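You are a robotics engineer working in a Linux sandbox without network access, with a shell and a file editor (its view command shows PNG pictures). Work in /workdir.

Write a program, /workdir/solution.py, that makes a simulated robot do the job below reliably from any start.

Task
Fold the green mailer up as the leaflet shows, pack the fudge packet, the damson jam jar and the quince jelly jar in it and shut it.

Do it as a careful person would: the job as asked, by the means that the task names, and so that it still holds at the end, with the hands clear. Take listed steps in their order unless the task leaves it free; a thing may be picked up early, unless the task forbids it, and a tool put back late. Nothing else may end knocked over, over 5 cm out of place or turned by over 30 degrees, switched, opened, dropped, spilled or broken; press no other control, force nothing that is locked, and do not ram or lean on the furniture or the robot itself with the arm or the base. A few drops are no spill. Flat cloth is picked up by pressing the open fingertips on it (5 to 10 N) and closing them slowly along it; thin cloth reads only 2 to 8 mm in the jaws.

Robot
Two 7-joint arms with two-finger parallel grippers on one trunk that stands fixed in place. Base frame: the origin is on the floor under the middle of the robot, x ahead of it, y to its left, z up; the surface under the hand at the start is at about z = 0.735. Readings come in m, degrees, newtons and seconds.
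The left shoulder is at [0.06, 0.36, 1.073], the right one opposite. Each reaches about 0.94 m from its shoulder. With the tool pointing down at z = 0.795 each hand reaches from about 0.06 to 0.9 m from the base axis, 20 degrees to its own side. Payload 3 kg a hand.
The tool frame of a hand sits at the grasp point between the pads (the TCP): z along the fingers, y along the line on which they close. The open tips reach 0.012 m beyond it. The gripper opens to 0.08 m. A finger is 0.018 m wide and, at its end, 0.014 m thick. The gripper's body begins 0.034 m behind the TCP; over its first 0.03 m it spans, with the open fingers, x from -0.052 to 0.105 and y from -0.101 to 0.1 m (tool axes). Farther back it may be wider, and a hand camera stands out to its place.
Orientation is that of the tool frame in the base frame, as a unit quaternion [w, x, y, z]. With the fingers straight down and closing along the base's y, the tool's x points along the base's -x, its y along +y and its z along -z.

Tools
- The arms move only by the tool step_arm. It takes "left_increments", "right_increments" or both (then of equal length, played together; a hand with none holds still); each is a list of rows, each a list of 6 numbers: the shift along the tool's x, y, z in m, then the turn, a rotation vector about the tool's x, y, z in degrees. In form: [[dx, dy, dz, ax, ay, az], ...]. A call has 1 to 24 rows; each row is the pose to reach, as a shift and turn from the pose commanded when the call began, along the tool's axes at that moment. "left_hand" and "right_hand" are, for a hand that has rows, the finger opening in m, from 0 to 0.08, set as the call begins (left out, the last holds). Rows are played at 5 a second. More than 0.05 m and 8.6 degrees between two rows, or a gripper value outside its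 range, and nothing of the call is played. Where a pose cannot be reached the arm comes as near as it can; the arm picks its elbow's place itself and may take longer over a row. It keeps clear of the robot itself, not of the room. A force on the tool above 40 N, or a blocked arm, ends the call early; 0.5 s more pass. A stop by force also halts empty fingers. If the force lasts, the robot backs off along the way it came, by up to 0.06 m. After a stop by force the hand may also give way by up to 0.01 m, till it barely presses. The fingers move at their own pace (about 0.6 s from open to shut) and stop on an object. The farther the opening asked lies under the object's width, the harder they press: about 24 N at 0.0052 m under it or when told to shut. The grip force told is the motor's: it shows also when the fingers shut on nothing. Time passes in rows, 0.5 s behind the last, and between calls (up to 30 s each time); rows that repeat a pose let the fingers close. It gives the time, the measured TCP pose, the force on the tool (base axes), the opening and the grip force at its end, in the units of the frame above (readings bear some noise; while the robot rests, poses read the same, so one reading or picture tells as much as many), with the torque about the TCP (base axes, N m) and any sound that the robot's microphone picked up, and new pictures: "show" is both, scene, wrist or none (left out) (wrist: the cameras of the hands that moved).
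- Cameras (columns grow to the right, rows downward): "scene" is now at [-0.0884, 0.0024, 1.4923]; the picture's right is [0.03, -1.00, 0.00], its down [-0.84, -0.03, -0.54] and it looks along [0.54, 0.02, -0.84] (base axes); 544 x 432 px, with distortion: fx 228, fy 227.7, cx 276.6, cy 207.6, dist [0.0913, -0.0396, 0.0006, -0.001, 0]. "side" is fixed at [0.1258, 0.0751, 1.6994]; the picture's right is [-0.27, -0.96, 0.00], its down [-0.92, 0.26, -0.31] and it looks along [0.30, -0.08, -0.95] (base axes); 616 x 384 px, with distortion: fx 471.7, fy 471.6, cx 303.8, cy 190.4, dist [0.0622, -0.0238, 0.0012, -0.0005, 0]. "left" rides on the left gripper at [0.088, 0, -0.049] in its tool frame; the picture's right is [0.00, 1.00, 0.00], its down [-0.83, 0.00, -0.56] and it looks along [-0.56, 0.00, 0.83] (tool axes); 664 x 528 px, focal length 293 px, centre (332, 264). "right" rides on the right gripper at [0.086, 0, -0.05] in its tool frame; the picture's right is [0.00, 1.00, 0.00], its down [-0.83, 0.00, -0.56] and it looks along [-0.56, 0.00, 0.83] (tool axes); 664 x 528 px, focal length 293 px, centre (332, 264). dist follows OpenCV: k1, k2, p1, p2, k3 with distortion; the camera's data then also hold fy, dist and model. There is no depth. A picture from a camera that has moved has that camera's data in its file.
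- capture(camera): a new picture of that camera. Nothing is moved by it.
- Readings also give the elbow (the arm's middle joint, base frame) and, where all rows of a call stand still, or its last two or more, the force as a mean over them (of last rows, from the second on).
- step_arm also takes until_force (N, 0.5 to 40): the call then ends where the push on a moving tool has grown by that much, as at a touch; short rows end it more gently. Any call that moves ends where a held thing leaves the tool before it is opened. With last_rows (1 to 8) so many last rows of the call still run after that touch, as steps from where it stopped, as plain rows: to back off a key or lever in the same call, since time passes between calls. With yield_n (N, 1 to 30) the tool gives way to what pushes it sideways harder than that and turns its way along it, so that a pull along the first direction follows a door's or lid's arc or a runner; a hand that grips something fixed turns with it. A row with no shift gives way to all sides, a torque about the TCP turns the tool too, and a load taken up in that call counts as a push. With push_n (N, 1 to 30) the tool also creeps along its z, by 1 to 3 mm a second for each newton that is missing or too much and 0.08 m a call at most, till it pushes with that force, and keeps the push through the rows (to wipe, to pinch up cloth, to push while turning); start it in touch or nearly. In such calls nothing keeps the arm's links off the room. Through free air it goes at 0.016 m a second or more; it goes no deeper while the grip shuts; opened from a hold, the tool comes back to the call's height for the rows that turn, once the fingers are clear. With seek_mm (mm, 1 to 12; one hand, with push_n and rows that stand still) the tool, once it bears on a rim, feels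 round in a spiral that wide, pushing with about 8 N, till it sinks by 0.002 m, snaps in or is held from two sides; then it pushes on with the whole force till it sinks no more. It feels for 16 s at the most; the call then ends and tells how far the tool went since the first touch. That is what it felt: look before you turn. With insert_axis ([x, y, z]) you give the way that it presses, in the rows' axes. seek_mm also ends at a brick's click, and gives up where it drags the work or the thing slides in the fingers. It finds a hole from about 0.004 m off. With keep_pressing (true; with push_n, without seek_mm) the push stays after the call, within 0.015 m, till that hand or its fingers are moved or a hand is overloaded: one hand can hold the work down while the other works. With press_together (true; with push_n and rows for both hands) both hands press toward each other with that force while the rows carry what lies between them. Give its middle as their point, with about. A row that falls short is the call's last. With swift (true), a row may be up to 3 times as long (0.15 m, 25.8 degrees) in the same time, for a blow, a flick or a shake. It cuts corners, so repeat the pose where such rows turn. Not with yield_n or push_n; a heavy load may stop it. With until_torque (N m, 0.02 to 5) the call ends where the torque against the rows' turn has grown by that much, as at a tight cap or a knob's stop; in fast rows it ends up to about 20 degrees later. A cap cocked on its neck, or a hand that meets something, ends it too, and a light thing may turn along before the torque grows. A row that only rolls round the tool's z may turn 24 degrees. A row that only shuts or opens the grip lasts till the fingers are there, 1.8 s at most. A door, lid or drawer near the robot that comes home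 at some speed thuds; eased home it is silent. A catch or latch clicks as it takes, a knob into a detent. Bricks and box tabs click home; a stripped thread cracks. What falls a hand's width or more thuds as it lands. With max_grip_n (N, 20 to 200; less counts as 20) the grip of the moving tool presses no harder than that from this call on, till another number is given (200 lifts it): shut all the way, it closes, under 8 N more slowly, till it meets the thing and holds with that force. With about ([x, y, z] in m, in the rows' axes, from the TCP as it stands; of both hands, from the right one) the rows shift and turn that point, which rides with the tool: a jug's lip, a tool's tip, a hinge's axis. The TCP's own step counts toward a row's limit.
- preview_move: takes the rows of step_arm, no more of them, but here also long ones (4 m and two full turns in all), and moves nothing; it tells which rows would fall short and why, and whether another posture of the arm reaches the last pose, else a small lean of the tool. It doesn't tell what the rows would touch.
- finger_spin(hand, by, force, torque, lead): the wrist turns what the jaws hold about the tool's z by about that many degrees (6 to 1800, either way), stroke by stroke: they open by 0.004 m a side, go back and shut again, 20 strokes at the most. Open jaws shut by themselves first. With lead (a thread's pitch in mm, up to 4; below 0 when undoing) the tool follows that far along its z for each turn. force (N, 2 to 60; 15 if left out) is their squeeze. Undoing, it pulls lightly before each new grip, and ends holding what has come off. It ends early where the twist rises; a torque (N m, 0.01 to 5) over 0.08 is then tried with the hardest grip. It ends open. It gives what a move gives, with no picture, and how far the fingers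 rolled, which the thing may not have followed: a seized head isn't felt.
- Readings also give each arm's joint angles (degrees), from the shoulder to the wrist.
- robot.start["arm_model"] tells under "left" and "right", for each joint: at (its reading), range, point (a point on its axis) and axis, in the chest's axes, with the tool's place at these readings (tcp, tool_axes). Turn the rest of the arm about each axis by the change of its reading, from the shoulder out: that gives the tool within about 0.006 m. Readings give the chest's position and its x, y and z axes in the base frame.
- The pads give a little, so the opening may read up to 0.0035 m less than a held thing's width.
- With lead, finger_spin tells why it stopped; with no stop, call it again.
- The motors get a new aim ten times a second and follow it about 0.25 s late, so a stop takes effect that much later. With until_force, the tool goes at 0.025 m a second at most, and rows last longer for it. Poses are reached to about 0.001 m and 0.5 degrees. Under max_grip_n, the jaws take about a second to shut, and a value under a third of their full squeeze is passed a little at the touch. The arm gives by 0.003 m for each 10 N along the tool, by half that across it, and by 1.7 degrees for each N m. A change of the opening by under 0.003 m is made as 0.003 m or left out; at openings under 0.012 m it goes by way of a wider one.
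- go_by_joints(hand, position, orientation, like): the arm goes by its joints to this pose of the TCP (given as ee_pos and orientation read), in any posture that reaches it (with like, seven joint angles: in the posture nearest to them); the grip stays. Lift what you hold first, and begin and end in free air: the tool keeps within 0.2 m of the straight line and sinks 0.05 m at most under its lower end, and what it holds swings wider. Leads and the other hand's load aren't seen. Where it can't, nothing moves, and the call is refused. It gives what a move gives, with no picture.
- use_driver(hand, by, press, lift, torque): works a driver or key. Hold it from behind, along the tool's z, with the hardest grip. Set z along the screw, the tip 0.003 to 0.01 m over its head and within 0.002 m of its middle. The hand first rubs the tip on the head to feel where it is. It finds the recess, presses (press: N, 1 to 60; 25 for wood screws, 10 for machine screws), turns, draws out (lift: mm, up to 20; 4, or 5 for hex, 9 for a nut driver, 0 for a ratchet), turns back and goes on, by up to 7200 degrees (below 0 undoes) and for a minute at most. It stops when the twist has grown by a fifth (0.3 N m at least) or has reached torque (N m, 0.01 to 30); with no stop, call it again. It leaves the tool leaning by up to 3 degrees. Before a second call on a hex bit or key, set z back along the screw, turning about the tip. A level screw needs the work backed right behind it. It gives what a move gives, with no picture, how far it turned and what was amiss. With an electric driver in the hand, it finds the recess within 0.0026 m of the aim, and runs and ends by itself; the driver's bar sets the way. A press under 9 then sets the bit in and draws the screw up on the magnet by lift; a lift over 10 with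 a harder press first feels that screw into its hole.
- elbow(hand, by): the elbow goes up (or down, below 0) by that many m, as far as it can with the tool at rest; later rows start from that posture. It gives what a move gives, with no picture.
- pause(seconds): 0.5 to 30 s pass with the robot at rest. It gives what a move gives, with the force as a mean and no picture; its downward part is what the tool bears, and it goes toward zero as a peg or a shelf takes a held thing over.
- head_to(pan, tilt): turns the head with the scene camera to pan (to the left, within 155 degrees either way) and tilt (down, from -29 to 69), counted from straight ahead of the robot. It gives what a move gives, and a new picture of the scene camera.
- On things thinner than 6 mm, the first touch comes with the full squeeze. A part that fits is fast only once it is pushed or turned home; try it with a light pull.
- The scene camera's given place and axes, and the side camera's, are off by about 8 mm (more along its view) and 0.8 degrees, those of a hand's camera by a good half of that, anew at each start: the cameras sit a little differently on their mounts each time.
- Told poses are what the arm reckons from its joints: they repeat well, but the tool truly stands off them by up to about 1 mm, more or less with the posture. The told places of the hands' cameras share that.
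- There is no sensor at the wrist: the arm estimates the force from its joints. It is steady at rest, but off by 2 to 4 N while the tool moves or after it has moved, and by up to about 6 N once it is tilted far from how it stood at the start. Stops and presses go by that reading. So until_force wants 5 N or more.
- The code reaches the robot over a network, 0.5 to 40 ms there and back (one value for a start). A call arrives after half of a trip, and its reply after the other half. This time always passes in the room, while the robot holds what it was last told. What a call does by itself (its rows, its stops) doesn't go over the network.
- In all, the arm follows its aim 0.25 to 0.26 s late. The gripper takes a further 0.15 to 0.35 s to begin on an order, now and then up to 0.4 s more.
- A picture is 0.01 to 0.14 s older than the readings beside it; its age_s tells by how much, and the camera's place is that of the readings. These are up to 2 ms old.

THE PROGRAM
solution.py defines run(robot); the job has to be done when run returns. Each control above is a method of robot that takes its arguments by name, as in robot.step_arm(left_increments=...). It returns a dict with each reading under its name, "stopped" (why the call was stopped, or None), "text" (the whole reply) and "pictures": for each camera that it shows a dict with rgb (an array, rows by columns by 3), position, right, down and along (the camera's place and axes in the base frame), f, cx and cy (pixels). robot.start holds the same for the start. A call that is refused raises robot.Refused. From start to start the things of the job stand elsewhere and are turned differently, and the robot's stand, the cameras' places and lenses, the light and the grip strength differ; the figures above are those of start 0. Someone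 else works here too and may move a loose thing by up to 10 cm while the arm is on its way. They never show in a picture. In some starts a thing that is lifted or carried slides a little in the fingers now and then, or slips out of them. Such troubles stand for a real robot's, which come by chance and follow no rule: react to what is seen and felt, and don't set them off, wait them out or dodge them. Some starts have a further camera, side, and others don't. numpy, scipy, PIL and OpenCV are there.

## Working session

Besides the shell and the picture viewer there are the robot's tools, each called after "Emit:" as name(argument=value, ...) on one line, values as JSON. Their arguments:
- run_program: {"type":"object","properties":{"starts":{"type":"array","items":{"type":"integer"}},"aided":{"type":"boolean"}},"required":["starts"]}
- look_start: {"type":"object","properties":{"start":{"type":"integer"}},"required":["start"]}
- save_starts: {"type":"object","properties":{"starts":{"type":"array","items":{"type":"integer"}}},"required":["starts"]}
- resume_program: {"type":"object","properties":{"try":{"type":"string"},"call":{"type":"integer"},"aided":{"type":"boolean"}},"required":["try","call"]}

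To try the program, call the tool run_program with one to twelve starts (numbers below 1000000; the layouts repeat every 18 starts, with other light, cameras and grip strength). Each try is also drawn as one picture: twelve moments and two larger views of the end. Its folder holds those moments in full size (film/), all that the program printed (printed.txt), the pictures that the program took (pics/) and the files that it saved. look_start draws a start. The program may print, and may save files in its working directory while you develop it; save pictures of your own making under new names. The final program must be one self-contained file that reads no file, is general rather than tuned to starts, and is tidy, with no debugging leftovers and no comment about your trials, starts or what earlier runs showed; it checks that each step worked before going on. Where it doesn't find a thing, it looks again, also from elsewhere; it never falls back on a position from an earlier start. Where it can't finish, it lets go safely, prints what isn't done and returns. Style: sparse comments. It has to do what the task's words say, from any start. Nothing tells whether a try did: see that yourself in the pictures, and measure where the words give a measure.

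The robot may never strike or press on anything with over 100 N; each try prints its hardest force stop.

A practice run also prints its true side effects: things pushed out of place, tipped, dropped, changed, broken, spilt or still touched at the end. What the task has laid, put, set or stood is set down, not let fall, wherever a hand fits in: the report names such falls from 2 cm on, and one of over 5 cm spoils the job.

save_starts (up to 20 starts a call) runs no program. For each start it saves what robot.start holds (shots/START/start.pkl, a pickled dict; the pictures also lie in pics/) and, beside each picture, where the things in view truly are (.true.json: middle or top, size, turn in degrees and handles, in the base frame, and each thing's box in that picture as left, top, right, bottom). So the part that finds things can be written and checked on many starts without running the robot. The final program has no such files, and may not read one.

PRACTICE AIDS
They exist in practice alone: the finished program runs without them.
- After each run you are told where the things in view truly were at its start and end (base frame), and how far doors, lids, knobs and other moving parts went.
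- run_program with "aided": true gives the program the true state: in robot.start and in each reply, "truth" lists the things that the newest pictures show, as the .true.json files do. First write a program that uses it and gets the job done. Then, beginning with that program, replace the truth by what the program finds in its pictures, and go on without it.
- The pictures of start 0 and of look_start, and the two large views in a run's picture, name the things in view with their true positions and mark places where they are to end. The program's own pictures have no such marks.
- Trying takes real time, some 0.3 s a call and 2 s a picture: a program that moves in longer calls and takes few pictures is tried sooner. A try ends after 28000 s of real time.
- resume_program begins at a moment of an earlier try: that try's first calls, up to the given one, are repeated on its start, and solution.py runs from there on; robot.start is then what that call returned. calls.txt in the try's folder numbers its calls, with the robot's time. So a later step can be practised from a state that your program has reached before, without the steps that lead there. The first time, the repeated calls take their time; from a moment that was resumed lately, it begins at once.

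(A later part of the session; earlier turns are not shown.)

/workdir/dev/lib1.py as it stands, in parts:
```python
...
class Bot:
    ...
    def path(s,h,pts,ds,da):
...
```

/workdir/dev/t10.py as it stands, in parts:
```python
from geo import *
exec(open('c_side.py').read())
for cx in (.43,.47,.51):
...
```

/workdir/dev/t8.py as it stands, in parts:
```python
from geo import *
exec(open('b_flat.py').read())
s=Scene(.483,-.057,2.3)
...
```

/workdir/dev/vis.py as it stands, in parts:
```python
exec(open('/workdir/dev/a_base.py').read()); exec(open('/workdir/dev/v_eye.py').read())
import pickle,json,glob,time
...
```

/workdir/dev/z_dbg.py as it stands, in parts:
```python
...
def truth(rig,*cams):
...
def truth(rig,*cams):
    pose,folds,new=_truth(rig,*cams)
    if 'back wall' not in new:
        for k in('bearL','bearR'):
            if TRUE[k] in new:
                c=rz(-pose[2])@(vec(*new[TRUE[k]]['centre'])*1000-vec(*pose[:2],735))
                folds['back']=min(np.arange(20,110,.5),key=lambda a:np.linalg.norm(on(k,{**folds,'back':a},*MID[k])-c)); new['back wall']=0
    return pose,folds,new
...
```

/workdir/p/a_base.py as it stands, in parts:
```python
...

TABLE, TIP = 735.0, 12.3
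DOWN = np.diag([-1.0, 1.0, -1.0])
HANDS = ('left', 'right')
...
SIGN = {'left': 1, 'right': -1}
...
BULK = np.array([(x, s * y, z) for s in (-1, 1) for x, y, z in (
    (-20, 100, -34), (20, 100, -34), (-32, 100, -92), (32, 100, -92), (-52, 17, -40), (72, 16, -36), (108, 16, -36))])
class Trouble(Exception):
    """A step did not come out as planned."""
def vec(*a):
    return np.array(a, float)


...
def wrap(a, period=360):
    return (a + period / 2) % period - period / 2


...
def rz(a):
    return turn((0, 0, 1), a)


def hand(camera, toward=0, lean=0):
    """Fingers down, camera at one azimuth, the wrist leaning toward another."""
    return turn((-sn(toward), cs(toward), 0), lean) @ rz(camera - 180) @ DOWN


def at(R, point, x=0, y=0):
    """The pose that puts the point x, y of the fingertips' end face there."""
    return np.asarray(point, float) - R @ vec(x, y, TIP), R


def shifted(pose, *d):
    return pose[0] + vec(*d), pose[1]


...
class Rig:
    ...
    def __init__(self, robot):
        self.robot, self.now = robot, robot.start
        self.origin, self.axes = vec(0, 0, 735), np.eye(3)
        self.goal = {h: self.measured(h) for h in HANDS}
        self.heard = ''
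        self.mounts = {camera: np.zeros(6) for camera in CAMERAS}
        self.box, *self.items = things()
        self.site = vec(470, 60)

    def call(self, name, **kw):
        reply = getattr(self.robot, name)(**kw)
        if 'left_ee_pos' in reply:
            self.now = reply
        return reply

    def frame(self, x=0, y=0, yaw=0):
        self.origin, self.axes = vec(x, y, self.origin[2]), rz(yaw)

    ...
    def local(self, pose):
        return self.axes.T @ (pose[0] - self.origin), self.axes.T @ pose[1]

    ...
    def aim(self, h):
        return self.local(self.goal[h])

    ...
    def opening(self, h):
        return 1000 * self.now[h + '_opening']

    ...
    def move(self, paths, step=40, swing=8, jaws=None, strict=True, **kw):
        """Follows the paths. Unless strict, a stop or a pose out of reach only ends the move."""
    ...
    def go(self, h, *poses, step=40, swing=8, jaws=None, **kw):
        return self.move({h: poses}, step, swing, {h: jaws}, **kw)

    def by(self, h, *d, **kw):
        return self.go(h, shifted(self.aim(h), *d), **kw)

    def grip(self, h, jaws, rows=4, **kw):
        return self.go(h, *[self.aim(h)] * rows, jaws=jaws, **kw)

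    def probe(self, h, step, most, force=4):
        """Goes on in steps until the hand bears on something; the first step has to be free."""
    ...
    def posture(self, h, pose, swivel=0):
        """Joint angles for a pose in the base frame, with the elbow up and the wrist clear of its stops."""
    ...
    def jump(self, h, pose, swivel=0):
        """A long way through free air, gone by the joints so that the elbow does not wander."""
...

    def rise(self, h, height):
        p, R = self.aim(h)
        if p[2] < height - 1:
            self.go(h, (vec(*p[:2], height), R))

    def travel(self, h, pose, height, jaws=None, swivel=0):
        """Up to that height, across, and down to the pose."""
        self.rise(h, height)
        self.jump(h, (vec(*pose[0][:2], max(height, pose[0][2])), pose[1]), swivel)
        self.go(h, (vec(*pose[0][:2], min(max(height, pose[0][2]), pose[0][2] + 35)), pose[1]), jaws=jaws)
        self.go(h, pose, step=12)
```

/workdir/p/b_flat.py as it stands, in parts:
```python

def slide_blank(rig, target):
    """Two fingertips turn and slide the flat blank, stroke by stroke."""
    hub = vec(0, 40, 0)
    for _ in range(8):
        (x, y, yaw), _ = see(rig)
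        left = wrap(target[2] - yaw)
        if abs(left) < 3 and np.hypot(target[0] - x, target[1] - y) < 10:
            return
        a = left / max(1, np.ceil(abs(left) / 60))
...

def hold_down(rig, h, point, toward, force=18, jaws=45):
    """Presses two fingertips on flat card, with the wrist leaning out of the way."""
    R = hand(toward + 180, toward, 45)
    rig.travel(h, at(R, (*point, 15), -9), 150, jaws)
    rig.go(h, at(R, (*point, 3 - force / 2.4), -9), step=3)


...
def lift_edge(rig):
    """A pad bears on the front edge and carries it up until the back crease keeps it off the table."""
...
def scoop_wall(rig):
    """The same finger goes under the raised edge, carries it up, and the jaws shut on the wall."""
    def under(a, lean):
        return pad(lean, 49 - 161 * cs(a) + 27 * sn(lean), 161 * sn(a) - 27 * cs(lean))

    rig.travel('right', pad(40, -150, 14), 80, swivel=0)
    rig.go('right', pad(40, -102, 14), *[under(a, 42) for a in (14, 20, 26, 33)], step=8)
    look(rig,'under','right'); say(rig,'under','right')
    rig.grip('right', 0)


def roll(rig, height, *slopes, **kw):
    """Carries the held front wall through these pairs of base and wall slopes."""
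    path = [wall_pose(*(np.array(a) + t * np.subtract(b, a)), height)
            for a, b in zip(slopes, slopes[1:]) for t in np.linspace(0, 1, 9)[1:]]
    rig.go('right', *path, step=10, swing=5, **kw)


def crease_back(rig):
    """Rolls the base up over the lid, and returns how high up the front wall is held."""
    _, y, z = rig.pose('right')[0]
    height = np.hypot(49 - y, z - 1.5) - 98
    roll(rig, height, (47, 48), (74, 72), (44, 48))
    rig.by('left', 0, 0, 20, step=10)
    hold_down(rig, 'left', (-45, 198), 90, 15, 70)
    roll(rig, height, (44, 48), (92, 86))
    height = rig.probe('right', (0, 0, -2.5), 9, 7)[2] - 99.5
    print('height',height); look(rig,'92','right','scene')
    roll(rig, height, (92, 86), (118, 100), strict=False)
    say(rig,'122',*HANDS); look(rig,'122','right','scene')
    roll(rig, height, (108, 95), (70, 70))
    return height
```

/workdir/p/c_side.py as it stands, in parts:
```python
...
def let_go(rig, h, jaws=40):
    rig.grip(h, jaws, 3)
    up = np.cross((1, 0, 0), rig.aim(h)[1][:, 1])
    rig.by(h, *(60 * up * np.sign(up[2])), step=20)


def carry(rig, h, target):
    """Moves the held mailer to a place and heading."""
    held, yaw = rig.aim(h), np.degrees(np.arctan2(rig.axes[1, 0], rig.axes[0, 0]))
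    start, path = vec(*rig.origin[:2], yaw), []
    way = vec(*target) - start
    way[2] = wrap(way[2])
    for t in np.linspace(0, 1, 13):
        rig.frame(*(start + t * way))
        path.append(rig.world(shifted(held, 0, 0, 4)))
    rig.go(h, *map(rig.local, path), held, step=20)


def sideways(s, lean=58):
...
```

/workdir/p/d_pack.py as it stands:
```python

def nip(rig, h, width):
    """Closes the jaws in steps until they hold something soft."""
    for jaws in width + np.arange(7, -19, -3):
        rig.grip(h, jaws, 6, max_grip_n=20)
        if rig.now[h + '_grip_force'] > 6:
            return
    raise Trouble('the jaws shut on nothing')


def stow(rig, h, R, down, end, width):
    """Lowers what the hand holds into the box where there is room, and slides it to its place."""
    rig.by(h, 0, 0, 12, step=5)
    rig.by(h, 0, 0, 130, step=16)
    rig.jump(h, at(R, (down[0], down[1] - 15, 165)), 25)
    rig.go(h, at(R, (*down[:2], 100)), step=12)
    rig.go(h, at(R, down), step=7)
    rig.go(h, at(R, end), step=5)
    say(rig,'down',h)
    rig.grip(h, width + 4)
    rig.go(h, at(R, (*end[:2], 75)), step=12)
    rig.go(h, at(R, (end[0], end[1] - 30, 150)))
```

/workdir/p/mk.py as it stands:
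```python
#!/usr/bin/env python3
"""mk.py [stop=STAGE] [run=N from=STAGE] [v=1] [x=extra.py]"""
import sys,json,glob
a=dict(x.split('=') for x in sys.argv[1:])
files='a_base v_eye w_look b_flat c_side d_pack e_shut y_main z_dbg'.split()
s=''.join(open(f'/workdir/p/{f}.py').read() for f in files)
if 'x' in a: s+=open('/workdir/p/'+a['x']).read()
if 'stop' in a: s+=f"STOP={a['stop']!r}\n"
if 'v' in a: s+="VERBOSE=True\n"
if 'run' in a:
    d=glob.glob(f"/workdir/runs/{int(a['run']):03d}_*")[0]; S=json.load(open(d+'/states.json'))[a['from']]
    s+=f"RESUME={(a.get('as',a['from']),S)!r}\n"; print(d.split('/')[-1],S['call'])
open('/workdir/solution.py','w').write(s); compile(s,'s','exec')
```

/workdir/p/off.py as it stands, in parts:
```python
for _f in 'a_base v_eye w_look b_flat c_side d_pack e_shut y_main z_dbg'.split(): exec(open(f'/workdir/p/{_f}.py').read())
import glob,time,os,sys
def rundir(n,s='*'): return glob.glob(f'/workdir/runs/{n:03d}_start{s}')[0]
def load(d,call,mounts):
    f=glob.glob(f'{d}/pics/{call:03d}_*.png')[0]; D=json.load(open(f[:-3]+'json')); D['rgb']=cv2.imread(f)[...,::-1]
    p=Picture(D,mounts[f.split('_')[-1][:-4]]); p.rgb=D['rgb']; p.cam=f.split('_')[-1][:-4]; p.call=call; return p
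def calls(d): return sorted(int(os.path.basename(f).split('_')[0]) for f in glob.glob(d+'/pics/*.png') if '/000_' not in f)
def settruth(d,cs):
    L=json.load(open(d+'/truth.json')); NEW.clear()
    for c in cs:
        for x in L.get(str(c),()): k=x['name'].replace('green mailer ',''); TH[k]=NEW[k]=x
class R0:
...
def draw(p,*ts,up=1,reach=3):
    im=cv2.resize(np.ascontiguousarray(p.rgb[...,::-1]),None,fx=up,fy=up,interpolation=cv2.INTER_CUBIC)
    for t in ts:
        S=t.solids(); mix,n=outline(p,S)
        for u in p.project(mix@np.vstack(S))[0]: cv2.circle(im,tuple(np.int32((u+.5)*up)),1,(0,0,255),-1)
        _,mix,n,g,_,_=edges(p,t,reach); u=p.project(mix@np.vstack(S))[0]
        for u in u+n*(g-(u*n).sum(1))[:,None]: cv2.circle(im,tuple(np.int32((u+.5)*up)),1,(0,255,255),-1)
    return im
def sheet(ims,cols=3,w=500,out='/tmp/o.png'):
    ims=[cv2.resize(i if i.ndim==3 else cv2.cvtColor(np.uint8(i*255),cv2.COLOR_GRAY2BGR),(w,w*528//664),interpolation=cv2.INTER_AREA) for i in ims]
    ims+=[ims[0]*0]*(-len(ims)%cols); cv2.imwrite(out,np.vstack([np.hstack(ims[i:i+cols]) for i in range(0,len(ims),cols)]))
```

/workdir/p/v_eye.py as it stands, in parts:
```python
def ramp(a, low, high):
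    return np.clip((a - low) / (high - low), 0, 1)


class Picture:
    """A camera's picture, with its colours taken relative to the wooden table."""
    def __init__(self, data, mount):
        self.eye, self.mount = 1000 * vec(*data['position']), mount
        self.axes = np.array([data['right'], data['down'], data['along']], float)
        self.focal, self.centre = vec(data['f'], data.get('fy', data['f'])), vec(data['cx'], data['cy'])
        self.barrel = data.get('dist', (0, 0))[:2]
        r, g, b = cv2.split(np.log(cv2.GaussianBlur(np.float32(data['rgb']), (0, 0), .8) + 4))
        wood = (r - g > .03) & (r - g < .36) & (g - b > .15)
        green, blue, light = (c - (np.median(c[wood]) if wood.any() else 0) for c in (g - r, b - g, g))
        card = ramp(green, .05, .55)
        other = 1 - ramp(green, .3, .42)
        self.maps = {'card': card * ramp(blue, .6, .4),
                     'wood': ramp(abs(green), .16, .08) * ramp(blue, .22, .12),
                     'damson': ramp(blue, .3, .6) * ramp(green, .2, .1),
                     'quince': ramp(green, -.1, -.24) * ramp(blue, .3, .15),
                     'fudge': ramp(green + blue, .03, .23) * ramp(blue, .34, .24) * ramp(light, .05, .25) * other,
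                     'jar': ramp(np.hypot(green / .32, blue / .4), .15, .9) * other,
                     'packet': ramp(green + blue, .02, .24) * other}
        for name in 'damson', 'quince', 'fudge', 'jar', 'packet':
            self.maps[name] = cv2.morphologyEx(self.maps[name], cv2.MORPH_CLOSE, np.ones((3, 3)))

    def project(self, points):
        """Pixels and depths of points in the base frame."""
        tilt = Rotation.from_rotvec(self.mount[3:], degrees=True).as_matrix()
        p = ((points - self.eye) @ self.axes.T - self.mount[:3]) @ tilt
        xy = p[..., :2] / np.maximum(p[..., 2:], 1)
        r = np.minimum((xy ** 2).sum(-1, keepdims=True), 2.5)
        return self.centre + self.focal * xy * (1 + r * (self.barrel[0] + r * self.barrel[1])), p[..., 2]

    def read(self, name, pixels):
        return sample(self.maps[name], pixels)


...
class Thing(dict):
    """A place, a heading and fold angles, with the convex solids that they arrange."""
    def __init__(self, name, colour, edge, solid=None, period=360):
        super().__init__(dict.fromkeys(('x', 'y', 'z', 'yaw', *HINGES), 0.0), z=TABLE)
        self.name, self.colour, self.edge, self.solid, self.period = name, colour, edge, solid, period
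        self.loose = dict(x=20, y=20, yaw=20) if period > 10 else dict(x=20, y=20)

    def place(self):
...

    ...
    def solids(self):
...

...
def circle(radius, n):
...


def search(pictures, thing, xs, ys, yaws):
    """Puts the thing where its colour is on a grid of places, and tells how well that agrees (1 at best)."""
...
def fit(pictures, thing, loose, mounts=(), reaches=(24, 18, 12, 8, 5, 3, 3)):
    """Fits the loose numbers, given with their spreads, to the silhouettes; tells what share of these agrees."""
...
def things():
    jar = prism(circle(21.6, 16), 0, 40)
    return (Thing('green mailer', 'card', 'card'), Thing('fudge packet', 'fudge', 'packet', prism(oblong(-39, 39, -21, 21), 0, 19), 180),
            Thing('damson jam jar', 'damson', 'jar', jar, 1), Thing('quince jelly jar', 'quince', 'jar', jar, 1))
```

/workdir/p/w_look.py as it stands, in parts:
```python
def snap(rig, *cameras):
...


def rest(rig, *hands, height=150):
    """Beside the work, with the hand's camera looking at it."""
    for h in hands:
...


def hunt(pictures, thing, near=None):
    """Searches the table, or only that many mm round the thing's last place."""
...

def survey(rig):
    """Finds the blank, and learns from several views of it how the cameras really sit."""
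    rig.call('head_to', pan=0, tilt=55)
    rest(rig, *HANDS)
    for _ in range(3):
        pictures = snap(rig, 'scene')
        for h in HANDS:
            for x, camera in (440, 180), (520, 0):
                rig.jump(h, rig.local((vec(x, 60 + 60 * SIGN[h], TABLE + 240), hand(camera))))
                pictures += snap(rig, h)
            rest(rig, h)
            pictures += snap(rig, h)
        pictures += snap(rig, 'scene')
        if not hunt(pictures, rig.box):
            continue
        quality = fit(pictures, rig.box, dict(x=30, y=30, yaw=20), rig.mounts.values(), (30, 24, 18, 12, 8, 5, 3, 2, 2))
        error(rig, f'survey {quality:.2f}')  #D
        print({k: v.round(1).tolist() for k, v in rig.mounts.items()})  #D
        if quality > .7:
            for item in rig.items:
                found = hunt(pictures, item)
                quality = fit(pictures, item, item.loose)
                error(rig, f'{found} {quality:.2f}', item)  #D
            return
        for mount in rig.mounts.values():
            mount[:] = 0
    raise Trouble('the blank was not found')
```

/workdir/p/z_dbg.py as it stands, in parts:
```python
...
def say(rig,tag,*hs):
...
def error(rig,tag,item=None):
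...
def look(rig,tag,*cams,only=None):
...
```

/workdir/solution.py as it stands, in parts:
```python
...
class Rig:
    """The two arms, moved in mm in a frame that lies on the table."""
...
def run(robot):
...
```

View /tmp/o.png

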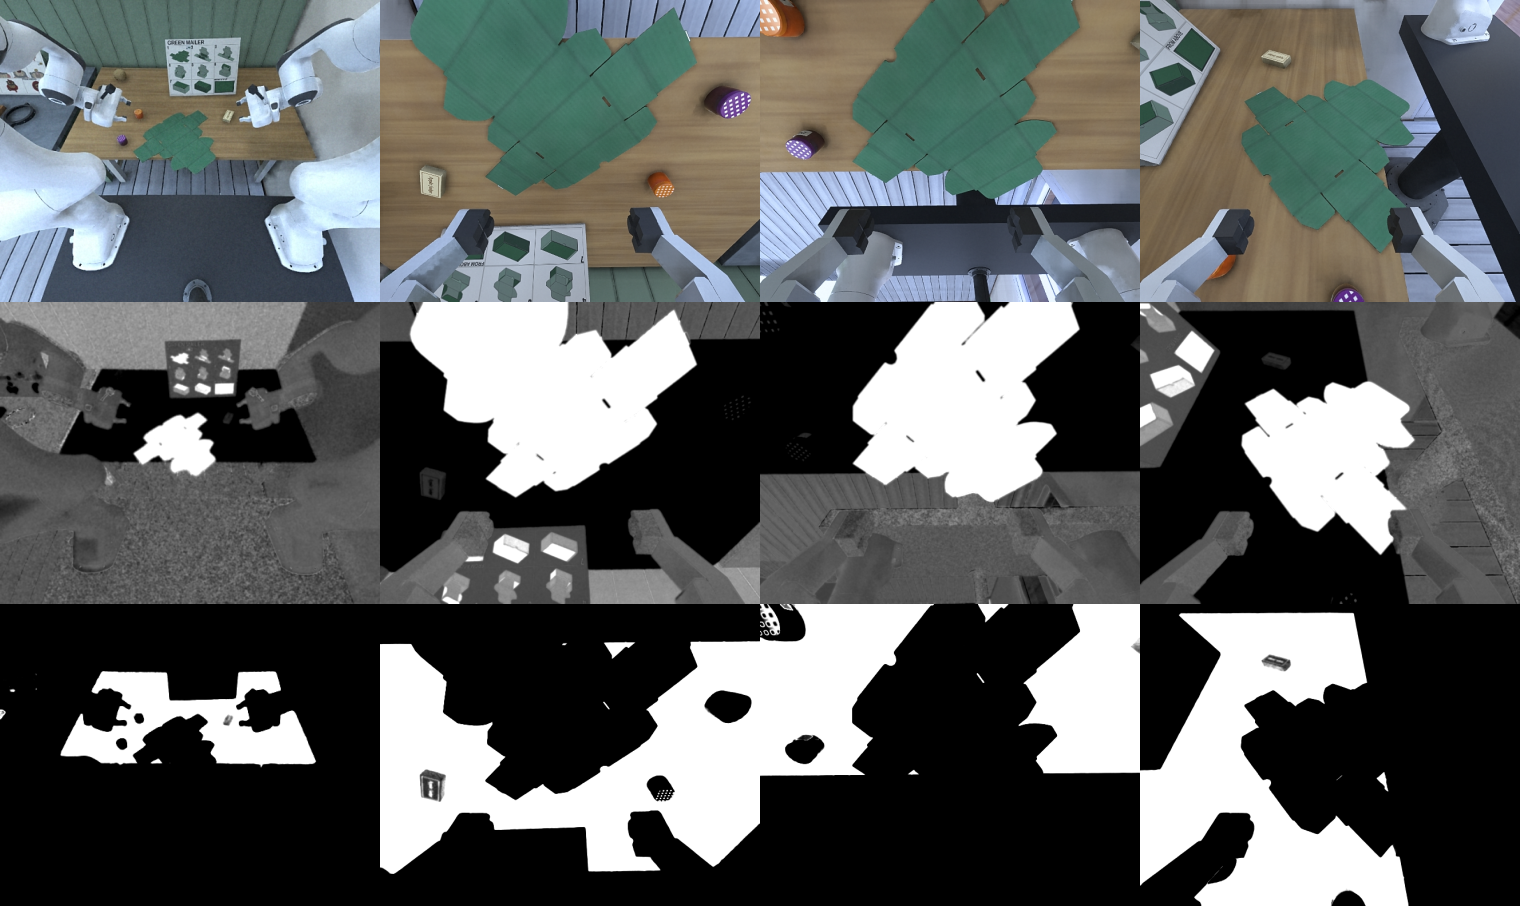

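```bash
cd /workdir/p; python3 - <<'E'
s=open('v_eye.py').read()
s=s.replace("""        self.maps = {'card': card * ramp(blue, .6, .4),
""","""        self.maps = {'card': card * ramp(blue, .6, .4),
                     'green': ramp(green, .42, .56) * ramp(blue, .6, .4),
""").replace("Thing('green mailer', 'card', 'card')","Thing('green mailer', 'green', 'card')")
open('v_eye.py','w').write(s)
s=open('off.py').read()
i=s.index('def load'); j=s.index('def settruth')
s=s[:i]+'''def index(d):
    fs=sorted(glob.glob(d+'/pics/*.png'),key=lambda f:int(os.path.basename(f).split('_')[0])); cs=calls(d)
    return dict(zip(cs,fs[len(fs)-len(cs):]))
def calls(d): return sorted(map(int,json.load(open(d+'/truth.json'))))
def load(d,call,mounts):
    f=index(d)[call]; D=json.load(open(f[:-3]+'json')); D['rgb']=cv2.imread(f)[...,::-1]
    p=Picture(D,mounts[f.split('_')[-1][:-4]]); p.rgb=D['rgb']; p.cam=f.split('_')[-1][:-4]; p.call=call; return p
'''+s[j:]
open('off.py','w').write(s)
E
cat > t1.py <<'E'
from off import *
for s in (0,3,8,15):
    d=rundir(122,s); r=R0(); cs_=calls(d)[:8]; P=[load(d,c,r.mounts) for c in cs_]; settruth(d,cs_); t0=time.time()
    print(search(P,r.box,np.arange(200,850,15),np.arange(-600,620,15),np.arange(0,360,10))); error(r,'hunt'); t1=time.time()
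    q=fit(P,r.box,dict(x=30,y=30,yaw=20),r.mounts.values(),(30,24,18,12,8,5,3,2,2)); error(r,f'{q:.2f} {t1-t0:.1f} {time.time()-t1:.1f}'); print({k: v.round(1).tolist() for k, v in r.mounts.items()})
    for it in r.items:
        sc=search(P,it,np.arange(200,850,7),np.arange(-600,620,7),np.arange(0,it.period,10)); error(r,f'{sc:.2f}',it); q=fit(P,it,it.loose); error(r,f'  {q:.2f}',it)
    if s==8: sheet([draw(p,r.box,*r.items,up=2) for p in P[1:3]],2,1000)
E
python3 t1.py
```

```text
0.8478790507083986
0 hunt at 356,-44,-61 err -1.8,-5.8,0.8  
0 0.95 10.1 0.6 at 356,-44,-61 err -0.2,0.7,-0.0  
{'left': [0.5, 9.6, -5.2, -0.5, -0.2, 0.2], 'right': [-2.3, 0.1, 7.0, -0.5, -0.1, 0.0], 'scene': [-0.9, -2.5, -4.2, 0.5, -0.1, -0.0]}
0 0.83 fudge  at 536,-257 err 1.0,1.0 -1.0 
0   0.85 fudge  at 536,-257 err 1.1,0.6 0.3 
0 0.76 damson at 291,310 err 1.0,-1.0  
0   0.64 damson at 289,314 err -0.8,3.2  
0 0.76 quince at 529,226 err 2.0,3.0  
0   0.85 quince at 526,224 err -0.6,1.0  
0.8444270875032356
0 hunt at 577,192,-150 err 0.0,-3.9,-0.3  
0 0.94 9.0 0.5 at 577,192,-150 err -0.1,0.2,-0.1  
{'left': [-1.9, 0.1, -7.2, -0.6, 0.7, -0.1], 'right': [-0.1, -2.1, -2.1, 0.2, -0.1, 0.1], 'scene': [0.9, 1.5, 2.8, -0.3, 0.0, 0.1]}
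0 0.93 fudge  at 508,-201 err 0.0,-1.0 3.0 
0   0.75 fudge  at 507,-201 err -0.5,-0.5 0.7 
0 0.75 damson at 592,436 err -2.0,-6.0  
0   0.79 damson at 597,448 err 2.9,6.1  
0 0.67 quince at 445,408 err -5.0,-15.0  
0   0.85 quince at 449,424 err -0.8,1.0  
0.9122260612685508
0 hunt at 502,127,132 err -3.9,6.1,-1.6  
0 0.89 9.0 0.5 at 502,127,132 err 1.4,0.4,-0.3  
{'left': [7.6, -1.2, 2.1, -0.1, -0.2, 0.8], 'right': [0.9, -4.3, 1.7, -0.2, 0.2, 0.2], 'scene': [-4.1, 5.5, -4.8, -0.6, -0.8, 0.2]}
0 0.82 fudge  at 627,-187 err 2.0,-3.0 -5.0 
0   0.66 fudge  at 622,-187 err -3.2,-2.8 0.0 
0 0.89 damson at 445,380 err 3.0,0.0  
0   0.66 damson at 443,381 err 0.6,1.1  
0 0.74 quince at 620,317 err -9.0,-12.0  
0   0.83 quince at 629,330 err 0.1,1.2  
0.8621115804445453
0 hunt at 531,182,-79 err 1.5,-0.9,-0.5  
0 0.94 9.2 0.5 at 531,182,-79 err -1.1,0.7,0.3  
{'left': [-6.2, -1.5, -4.0, 0.5, 0.2, -0.5], 'right': [-1.1, 3.0, -7.9, -0.0, 0.2, -0.6], 'scene': [4.7, 0.9, -2.6, 0.3, 0.5, 0.1]}
0 0.90 fudge  at 536,-222 err -3.0,-4.0 5.0 
0   0.89 fudge  at 540,-221 err 1.5,-2.8 0.3 
0 0.82 damson at 697,387 err -7.0,-4.0  
0   0.81 damson at 706,396 err 2.0,5.2  
0 0.47 quince at 403,338 err 0.0,-20.0  
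0   0.72 quince at 402,360 err -1.5,1.6  
```

View /tmp/o.png

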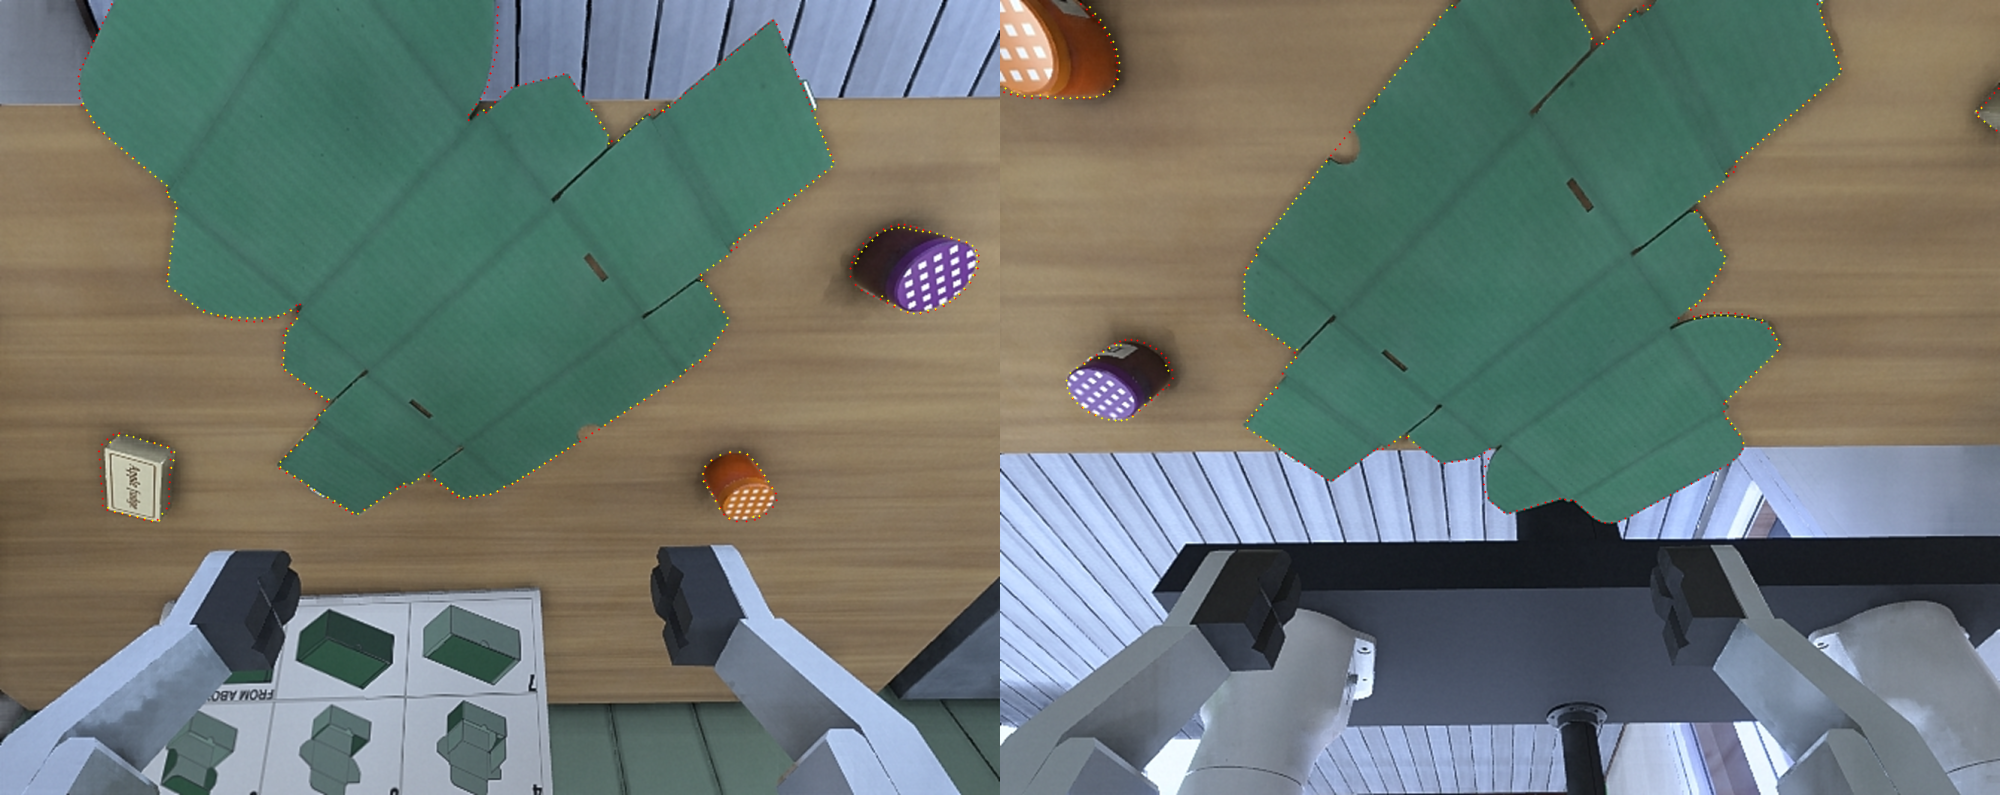

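```bash
cd /workdir/p; python3 - <<'E'
s=open('w_look.py').read()
i=s.index('def survey')
s=s[:i]+'''def find(rig, item):
    """Looks for an item from the resting places, and then from nearer by."""
    rest(rig, *HANDS)
    pictures = snap(rig)
    for h, x in (None, 0), ('left', 380), ('right', 380), ('left', 560), ('right', 560):
        if h:
            rig.jump(h, rig.local((vec(x, 360 * SIGN[h], TABLE + 280), DOWN)))
            pictures += snap(rig, h, 'scene')
            rest(rig, h)
        if hunt(pictures, item) and fit(pictures, item, item.loose) > .3:
            return
    raise Trouble(f'the {item.name} was not found')


def see(rig, *cameras, **folds):
    """Measures the mailer, with the folds that may have moved from these angles, and works in its frame."""
    box, loose = rig.box, dict(x=15, y=15, yaw=8, **dict.fromkeys(folds, 10))
    box.update(folds)
    for lost in False, True, True:
        pictures, last = snap(rig, *cameras), dict(box)
        if not lost or hunt(pictures, box, 150):
            quality = fit(pictures, box, loose)
            error(rig, f'see {quality:.2f}')  #D
            if quality > .6:
                return rig.frame(box['x'], box['y'], box['yaw'])
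        box.update(last)
    raise Trouble('the mailer does not look as it should')


def bare(pictures, xy):
    """Whether some picture shows bare table at each of these places."""
    points = np.insert(np.asarray(xy, float), 2, TABLE, axis=-1)
    return np.max([p.read('wood', p.project(points)[0]) for p in pictures], axis=0) > .5


def choose_site(rig, pictures):
    """As far out as is handy, with room before the leaflet to turn the blank."""
    grid = np.stack(np.meshgrid(np.arange(580, 740, 8), np.arange(-200, 201, 8)), -1).reshape(-1, 2) + (0, MIDDLE)
    taken = grid[~bare(pictures, grid)]
    for thing in rig.box, *rig.items:
        for solid in thing.solids():
            hull = cv2.convexHull(np.float32(solid[:, :2]))
            taken = [p for p in taken if cv2.pointPolygonTest(hull, tuple(map(float, p)), True) < -18]
    rig.turning = min([480, *(x - np.sqrt(245 ** 2 - (y - MIDDLE) ** 2) for x, y in taken)])
    rig.site = vec(np.clip(rig.turning + 60, 440, 470), MIDDLE)
    rig.turning = max(rig.turning, 395.0)
    print('site', rig.turning, rig.site)  #D


def survey(rig):
    """Finds everything, and learns from several views of the blank how the cameras really sit."""
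    rig.call('head_to', pan=0, tilt=55)
    rest(rig, *HANDS)
    for _ in range(3):
        pictures = snap(rig, 'scene')
        for h in HANDS:
            for x, camera in (440, 180), (520, 0):
                rig.jump(h, rig.local((vec(x, 60 + 60 * SIGN[h], TABLE + 240), hand(camera))))
                pictures += snap(rig, h)
            rest(rig, h)
            pictures += snap(rig, h)
        if hunt(pictures, rig.box):
            quality = fit(pictures, rig.box, dict(x=30, y=30, yaw=20), rig.mounts.values(), (30, 24, 18, 12, 8, 5, 3, 2, 2))
            error(rig, f'survey {quality:.2f}')  #D
            if quality > .8:
                break
        for mount in rig.mounts.values():
            mount[:] = 0
    else:
        raise Trouble('the blank was not found')
    for item in rig.items:
        if not hunt(pictures, item) or fit(pictures, item, item.loose) < .3:
            find(rig, item)
    choose_site(rig, pictures)
    return pictures
'''
open('w_look.py','w').write(s)
s=open('a_base.py').read()
s=s.replace("TABLE, TIP = 735.0, 12.3","TABLE, MIDDLE, TIP = 735.0, 10.0, 12.3").replace("self.site = vec(470, 60)","self.site, self.turning = vec(470, 60), None")
open('a_base.py','w').write(s)

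s=open('d_pack.py').read()
i=s.index('def stow')
open('x_item.py','w').write('''

def nip(rig, h, width):
    """Closes the jaws in steps until they hold something soft."""
    for jaws in width + np.arange(1, -18, -3):
        rig.grip(h, jaws, 6, max_grip_n=20)
        if rig.now[h + '_grip_force'] > 6:
            return


def holds(rig, h, item):
    return abs(rig.opening(h) - item.width + 2) < 7 and rig.now[h + '_grip_force'] > 2


def grasp(rig, h, item, R, height):
    """The pose that takes an item with the hand turned from R as little as its shape and its neighbours allow."""
    if item.period > 1:
        turns = wrap(item['yaw'], 180) + vec(0, -180, 180)
    else:
        turns = vec(0, 30, -30, 60, -60, 90, -90)
    parts, poses = np.vstack([BULK, (0, 47, TIP), (0, -47, TIP)]), []
    for a in sorted(turns, key=abs):
        pose = at(rz(a) @ R, item.place() + (0, 0, height))
        low = [p[:2] for p in parts @ pose[1].T + pose[0] if p[2] < TABLE + 48]
        room = min([45, *(np.linalg.norm(p - other.place()[:2]) for p in low for other in rig.items if other is not item)])
        if rig.posture(h, pose, 25):
            poses.append((-room, len(poses), pose))
            if room == 45:
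                break
    if not poses:
        raise Trouble(f'the {item.name} is out of reach')
    return rig.local(min(poses)[2])


def take(rig, h, item, R, height):
    """Picks an item up by a little. It is looked at again on the way down, as it may have been moved."""
    level = None
    for _ in range(14):
        if level is None:
            level = 150
            rig.travel(h, shifted(grasp(rig, h, item, R, height), 0, 0, level - height), level, 80, 25)
        was, pictures = item.place(), snap(rig, h)
        if not hunt(pictures, item, 140) or (quality := fit(pictures, item, item.loose)) < .25:
            print('unseen', level)  #D
            if level == 150:
                find(rig, item)
            level = None
            continue
        error(rig, f'take {level} {quality:.2f}', item)  #D
        pose = grasp(rig, h, item, R, height)
        if level == 150 or np.linalg.norm(item.place() - was) > 8:
            level = 62
            rig.go(h, shifted(pose, 0, 0, level - height), step=25)
            continue
        rig.go(h, shifted(pose, 0, 0, level - height))
        if rig.go(h, pose, step=8, until_force=9, strict=False):
            if item.period > 1:
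                nip(rig, h, item.width)
            else:
                rig.grip(h, 0, 6, max_grip_n=200)
            if holds(rig, h, item) and rig.by(h, 0, 0, 12, step=5, strict=False) and holds(rig, h, item):
                return
        say(rig, 'missed', h)  #D
        rig.grip(h, 80, max_grip_n=200)
        level = None
    raise Trouble(f'the {item.name} could not be picked up')


def set_down(rig, h, item, pose):
    """Lowers a held item until it stands, and lets go."""
    rig.go(h, pose, step=5, until_force=9, strict=False)
    held = holds(rig, h, item)
    rig.grip(h, item.width + 5, max_grip_n=200)
    return held


def park(rig, item, pictures):
    """Stands an item aside, out of the way of the blank and the hands."""
    h = HANDS[int(item['y'] < rig.box['y'])]
    others = [other.place()[:2] for other in rig.items if other is not item]
    out, height = (410, 5) if item.period > 1 else (470, 12)
    spots = [vec(x, MIDDLE + SIGN[h] * y) for x in range(380, 621, 20) for y in (out, out + 30, out + 60)]
    spots = [p for p in spots if all(np.linalg.norm(p - o) > 105 for o in others)
             and all(bare(pictures, ring) or np.linalg.norm(ring - item.place()[:2]) < 60 for ring in p + circle(55, 12))]
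    if not spots:
        raise Trouble(f'there is no room to stand the {item.name} aside')
    spot = min(spots, key=lambda p: np.linalg.norm(p - item.place()[:2]) + abs(p[0] - 460))
    for _ in range(4):
        take(rig, h, item, DOWN, height)
        way = np.linspace(item.place()[:2], spot, 20)
        lift = 47 if min(np.linalg.norm(way - o, axis=1).min() for o in others) < 85 else 12
        rig.rise(h, height + TIP + lift, 12)
        if rig.go(h, at(DOWN, (*spot, height + lift)), at(DOWN, (*spot, height + 10)), step=16, swing=6, strict=False) \\
                and set_down(rig, h, item, at(DOWN, (*spot, height))):
            item.update(x=spot[0], y=spot[1], yaw=0)
            rig.grip(h, 70, 2)
            return rest(rig, h)
        say(rig, 'lost', h)  #D
        item['x'], item['y'] = rig.pose(h)[0][:2]
        if holds(rig, h, item):
            set_down(rig, h, item, at(rig.pose(h)[1], (item['x'], item['y'], height)))
        rig.grip(h, 80, max_grip_n=200)
    raise Trouble(f'the {item.name} could not be stood aside')


def clear_table(rig):
    pictures = survey(rig)
    for item in sorted(rig.items, key=lambda item: -abs(item['y'])):
        if item.period > 1 or item['y'] < MIDDLE + 450:
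            park(rig, item, pictures)
''')
open('d_pack.py','w').write('\n\n'+s[i:])
s=open('a_base.py').read()
s=s.replace("""    def rise(self, h, height):
        p, R = self.aim(h)
        if p[2] < height - 1:
            self.go(h, (vec(*p[:2], height), R))""","""    def rise(self, h, height, step=40):
        p, R = self.aim(h)
        if p[2] < height - 1:
            self.go(h, (vec(*p[:2], height), R), step=step)""")
open('a_base.py','w').write(s)
s=open('v_eye.py').read()
s=s.replace("""        self.loose = dict(x=20""","""        self.width = 0 if solid is None else np.ptp(solid[:, 1])
        self.loose = dict(x=20""")
open('v_eye.py','w').write(s)

s=open('b_flat.py').read()
i=s.index('def slide_blank'); j=s.index('def hold_down')
s=s[:i]+'''def slide_blank(rig):
    """Two fingertips slide the flat blank to the middle and turn it, stroke by stroke, until its lid points left."""
    hub, end = vec(0, 40, 0), vec(rig.turning, MIDDLE, 0)
    for _ in range(9):
        see(rig)
        start, left = rig.box.place() + rig.axes @ hub - (0, 0, TABLE), wrap(-rig.box['yaw'])
        if abs(left) < 5 and np.linalg.norm(end - start) < 15:
            return
        a = left / max(1, np.ceil(abs(left) / 62))
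        rig.frame()

        def poses(point, t, z):
            line = a * (t - .5)
            return {h: at(hand(180 + line, line + 90 * SIGN[h], 8), point + rz(line) @ vec(0, 115 * SIGN[h], z), y=14 * SIGN[h])
                    for h in HANDS}

        def play(*marks, **kw):
            return rig.move({h: [poses(*m)[h] for m in marks] for h in HANDS}, **kw)

        for h in sorted(HANDS, key=lambda h: -SIGN[h] * (start[1] - MIDDLE)):
            rig.jump(h, poses(start, 0, 120)[h])
        play((start, 0, 12), jaws=dict.fromkeys(HANDS, 0))
        play((start, 0, -2), step=3)
        play(*[(end, t, -2) for t in np.linspace(0, 1, 13)], step=10)
        play((end, 1, 10), (end, 1, 120))
        rig.box.update(zip(('x', 'y', 'yaw'), (*(end - rz(a - left) @ hub)[:2], a - left)))
        rest(rig, *HANDS)
    raise Trouble('the blank did not slide into place')


'''+s[j:]
i=s.index('def crease_back')
s=s[:i].replace("    look(rig,'under','right'); say(rig,'under','right')\n","    look(rig,'under','right')  #D\n")+'''def crease_back(rig):
    """Rolls the base up over the lid, and returns how high up the front wall is held."""
    _, y, z = rig.pose('right')[0]
    height = np.hypot(49 - y, z - 1.5) - 98
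    roll(rig, height, (47, 48), (74, 72), (44, 48))
    rig.by('left', 0, 0, 20, step=10)
    hold_down(rig, 'left', (-45, 198), 90, 15, 70)
    roll(rig, height, (44, 48), (92, 86))
    height = rig.probe('right', (0, 0, -2.5), 9, 7)[2] - 99.5
    print('height', height); look(rig,'92','right','scene')  #D
    roll(rig, height, (92, 86), (118, 100), strict=False)
    say(rig,'118',*HANDS); look(rig,'118','right','scene')  #D
    rig.call('pause', seconds=30)
    roll(rig, height, (108, 95), (70, 70))
    return height


def crease_walls(rig):
    """Creases the back and front walls, and sets the mailer down with its front away from the robot."""
    see(rig)
    hold_down(rig, 'left', (20, 80), 90, 17, 60)
    print('crease', lift_edge(rig)); look(rig,'edge','right')  #D
    scoop_wall(rig)
    print('opening', rig.opening('right'))  #D
    height = crease_back(rig)
    rig.by('left', 0, 0, 20, step=10)
    rig.by('left', 0, 70, 60)
    rest(rig, 'left')
    roll(rig, height + 4, (70, 70), (30, 85), (0, 92))
    height = rig.probe('right', (0, 0, -2.5), 9, 8)[2] - 1.5
    roll(rig, height, (0, 92), (0, 106))
    rig.call('pause', seconds=30)
    roll(rig, height, (0, 106), (0, 75))
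    see(rig, 'left', 'scene', front=75, back=55)
    carry(rig, 'right', (*rig.site, 90))
    let_go(rig, 'right')
    rest(rig, 'right')
    see(rig, front=58, back=52, lid=0)
'''
open('b_flat.py','w').write(s)
s=open('c_side.py').read()
s=s.replace("""    rig.go(h, *map(rig.local, path), held, step=20)
""","""    rig.go(h, *map(rig.local, path), held, step=20)
    rig.box.update(zip(('x', 'y', 'yaw'), target))
""")
open('c_side.py','w').write(s)
E
sed -i "s/w_look b_flat/w_look x_item b_flat/" mk.py off.py
echo "

STAGES = clear_table, slide_blank, crease_walls" > y_main.py; ./mk.py
```

```text
(no output)
```

Emit:
run_program(starts=[0], aided=true)

```text
start 0: the program ran to its end; ended at 32 s after 16 calls; force stops 0; side effects: none; picture: runs/123_start0/film.png
truly, at the start (base frame, m): green mailer middle [0.356, -0.044, 0.736], turned -61.0 degrees; fudge packet middle [0.535, -0.258, 0.744], turned -79.0 degrees; green mailer inside top [0.359, -0.042, 0.738], turned -61.0 degrees; damson jam jar middle [0.29, 0.311, 0.755], turned 96.0 degrees; quince jelly jar middle [0.527, 0.223, 0.755], turned 25.0 degrees; leaflet middle [0.75, -0.106, 0.868], turned -99.0 degrees; green mailer left lid wing middle [0.445, 0.123, 0.736], turned to 0.0 degrees (shut 90.0, open 0.0); green mailer right lid wing middle [0.545, -0.055, 0.736], turned to 0.0 degrees (shut 90.0, open 0.0); green mailer right back ear middle [0.478, -0.1, 0.736], turned to 0.0 degrees (shut 90.0, open 0.0); green mailer tuck flap middle [0.561, 0.071, 0.736], turned to -0.0 degrees (shut 90.0, open 0.0); green mailer left back ear middle [0.372, 0.09, 0.736], turned to 0.0 degrees (shut 90.0, open 0.0); green mailer right inner wall middle [0.449, -0.211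, 0.736], turned to -0.0 degrees (shut 90.0, open 0.0); green mailer right wall top middle [0.433, -0.181, 0.736], turned to -0.0 degrees (shut 90.0, open 0.0); green mailer lid middle [0.495, 0.034, 0.736], turned to -0.0 degrees (shut 90.0, open 0.0); green mailer right outer wall middle [0.416, -0.151, 0.736], turned to -0.0 degrees (shut 90.0, open 0.0); green mailer back wall middle [0.426, -0.004, 0.736], turned to -0.0 degrees (shut 90.0, open 0.0)
truly, at the end (base frame, m): green mailer middle [0.356, -0.044, 0.736], turned -61.0 degrees; fudge packet middle [0.535, -0.258, 0.744], turned -79.0 degrees; green mailer inside top [0.359, -0.042, 0.738], turned -61.0 degrees; damson jam jar middle [0.29, 0.311, 0.755], turned 96.0 degrees; quince jelly jar middle [0.527, 0.223, 0.755], turned 25.0 degrees; green mailer right inner wall middle [0.449, -0.211, 0.736], turned to -0.0 degrees (shut 90.0, open 0.0); green mailer right wall top middle [0.433, -0.181, 0.736], turned to -0.0 degrees (shut 90.0, open 0.0); green mailer right outer wall middle [0.416, -0.151, 0.736], turned to -0.0 degrees (shut 90.0, open 0.0); green mailer right back ear middle [0.478, -0.1, 0.736], turned to 0.0 degrees (shut 90.0, open 0.0); green mailer right front ear middle [0.34, -0.177, 0.736], turned to -0.0 degrees (shut 90.0, open 0.0); green mailer right lid wing middle [0.545, -0.055, 0.736], turned to 0.0 degrees (shut 90.0, open 0.0); green mailer left lid wing middle [0.445, 0.123, 0.736], turned to 0.0 degrees (shut 90.0, open 0.0); green mailer back wall middle [0.426, -0.004, 0.736], turned to -0.0 degrees (shut 90.0, open 0.0); green mailer front wall middle [0.286, -0.083, 0.736], turned to 0.0 degrees (shut 90.0, open 0.0); green mailer lid middle [0.495, 0.034,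 0.736], turned to -0.0 degrees (shut 90.0, open 0.0); leaflet middle [0.75, -0.106, 0.868], turned -99.0 degrees
truly, parts that move: green mailer left lid wing turns from 90 (shut) to 0 (open) degrees: 0 at the start, 0 to 0 on the way, 0 at the end; green mailer right lid wing turns from 90 (shut) to 0 (open) degrees: 0 at the start, 0 to 0 on the way, 0 at the end; green mailer right back ear turns from 90 (shut) to 0 (open) degrees: 0 at the start, 0 to 0 on the way, 0 at the end; green mailer tuck flap turns from 90 (shut) to 0 (open) degrees: -0 at the start, -0 to -0 on the way, -0 at the end; green mailer left back ear turns from 90 (shut) to 0 (open) degrees: 0 at the start, 0 to 0 on the way, 0 at the end; green mailer right inner wall turns from 90 (shut) to 0 (open) degrees: -0 at the start, -0 to -0 on the way, -0 at the end; green mailer right wall top turns from 90 (shut) to 0 (open) degrees: -0 at the start, -0 to -0 on the way, -0 at the end; green mailer lid turns from 90 (shut) to 0 (open) degrees: -0 at the start, -0 to -0 on the way, -0 at the end
@ 0 clear_table t=0
16 survey 0.93 at 356,-44,-61 err -0.4,1.0,-0.1  
site 426.28736069456363 [470.  10.]
FAILED 16 RuntimeError('input and output rank must be > 0') ['clear_table:679', 'park:653', '<genexpr>:653', 'bare:527', 'read:310', 'sample:314', 'map_coordinates:454']
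```

```bash
cd /workdir/p; python3 - <<'E'
s=open('x_item.py').read()
s=s.replace("""             and all(bare(pictures, ring) or np.linalg.norm(ring - item.place()[:2]) < 60 for ring in p + circle(55, 12))]""",
"""             and (bare(pictures, p + ring) | (np.linalg.norm(p + ring - item.place()[:2], axis=1) < 60)).all()]""")
s=s.replace("""    out, height = (410, 5) if item.period > 1 else (470, 12)
""","""    out, height = (410, 5) if item.period > 1 else (470, 12)
    ring = np.array(circle(55, 12))
""")
open('x_item.py','w').write(s)
E
cat > dry.py <<'E'
"""Kinematic stand-in that only shakes out Python errors."""
import pickle,os,io,contextlib
src=open('/workdir/solution.py').read(); os.chdir('/tmp'); exec(compile(src,'solution','exec'))
import glob
S0=pickle.load(open('/workdir/shots/0/start.pkl','rb')); fs=sorted(glob.glob('/workdir/runs/122_start0/pics/*.json'))[5:12]
class Fake:
    Refused=KeyError; start=S0
    def __init__(s): s.r={k:v for k,v in S0.items() if k!='truth'}; s.r.update(stopped=None,text='heard: click'); s.n=0
    def __getattr__(s,n): return lambda **k: dict(s.r)
    def capture(s,camera):
        f=fs[min(s.n,6)]; s.n+=1; D=json.load(open(f)); D['rgb']=cv2.imread(f[:-4]+'png')[...,::-1] if s.n<8 else np.zeros((9,9,3)); return {'pictures':{camera:D}}
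    def go_by_joints(s,hand,position,orientation,like): s.r[hand+'_ee_pos']=position; s.r[hand+'_orientation']=orientation; json.dumps([position,orientation,like]); return dict(s.r)
    def step_arm(s,**k):
        json.dumps(k)
        for h in HANDS:
            if h+'_increments' in k:
                rows=np.array(k[h+'_increments']); assert 1<=len(rows)<=24 and np.linalg.norm(np.diff(np.r_[[rows[0]*0],rows][:,:3],axis=0),axis=1).max()<.05
                w,x,y,z=s.r[h+'_orientation']; R=Rotation.from_quat([x,y,z,w]); s.r[h+'_ee_pos']=vec(*s.r[h+'_ee_pos'])+R.apply(rows[-1,:3])
                x,y,z,w=(R*Rotation.from_rotvec(rows[-1,3:],degrees=True)).as_quat(); s.r[h+'_orientation']=[w,x,y,z]
            if h+'_hand' in k: assert 0<=k[h+'_hand']<=.08; s.r[h+'_opening']=max(k[h+'_hand'],.003); s.r[h+'_grip_force']=10
        return dict(s.r)
F=Fake(); _fit,_hunt=fit,hunt
fit=lambda P,*a,**k:_fit(P,*a,**k) if len(P)==7 and F.n==7 else .9
hunt=lambda P,*a,**k:_hunt(P,*a,**k) if len(P)==7 and F.n==7 else True
holds=lambda *a:True
check=lambda *a:None
def _probe(self,h,step,most,force=4): self.by(h,*(np.array(step)*min(2,most/2))); return self.pose(h)[0]
Rig.probe=_probe
o=io.StringIO()
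with contextlib.redirect_stdout(o): run(F)
print('\n'.join(l for l in o.getvalue().split('\n') if l.startswith(('FAILED','DONE','@','Not'))))
E
./mk.py; python3 dry.py
```

```text
@ 0 clear_table t=0
@ 64 slide_blank t=0
@ 80 crease_walls t=0
DONE
@ 132 end t=0
```

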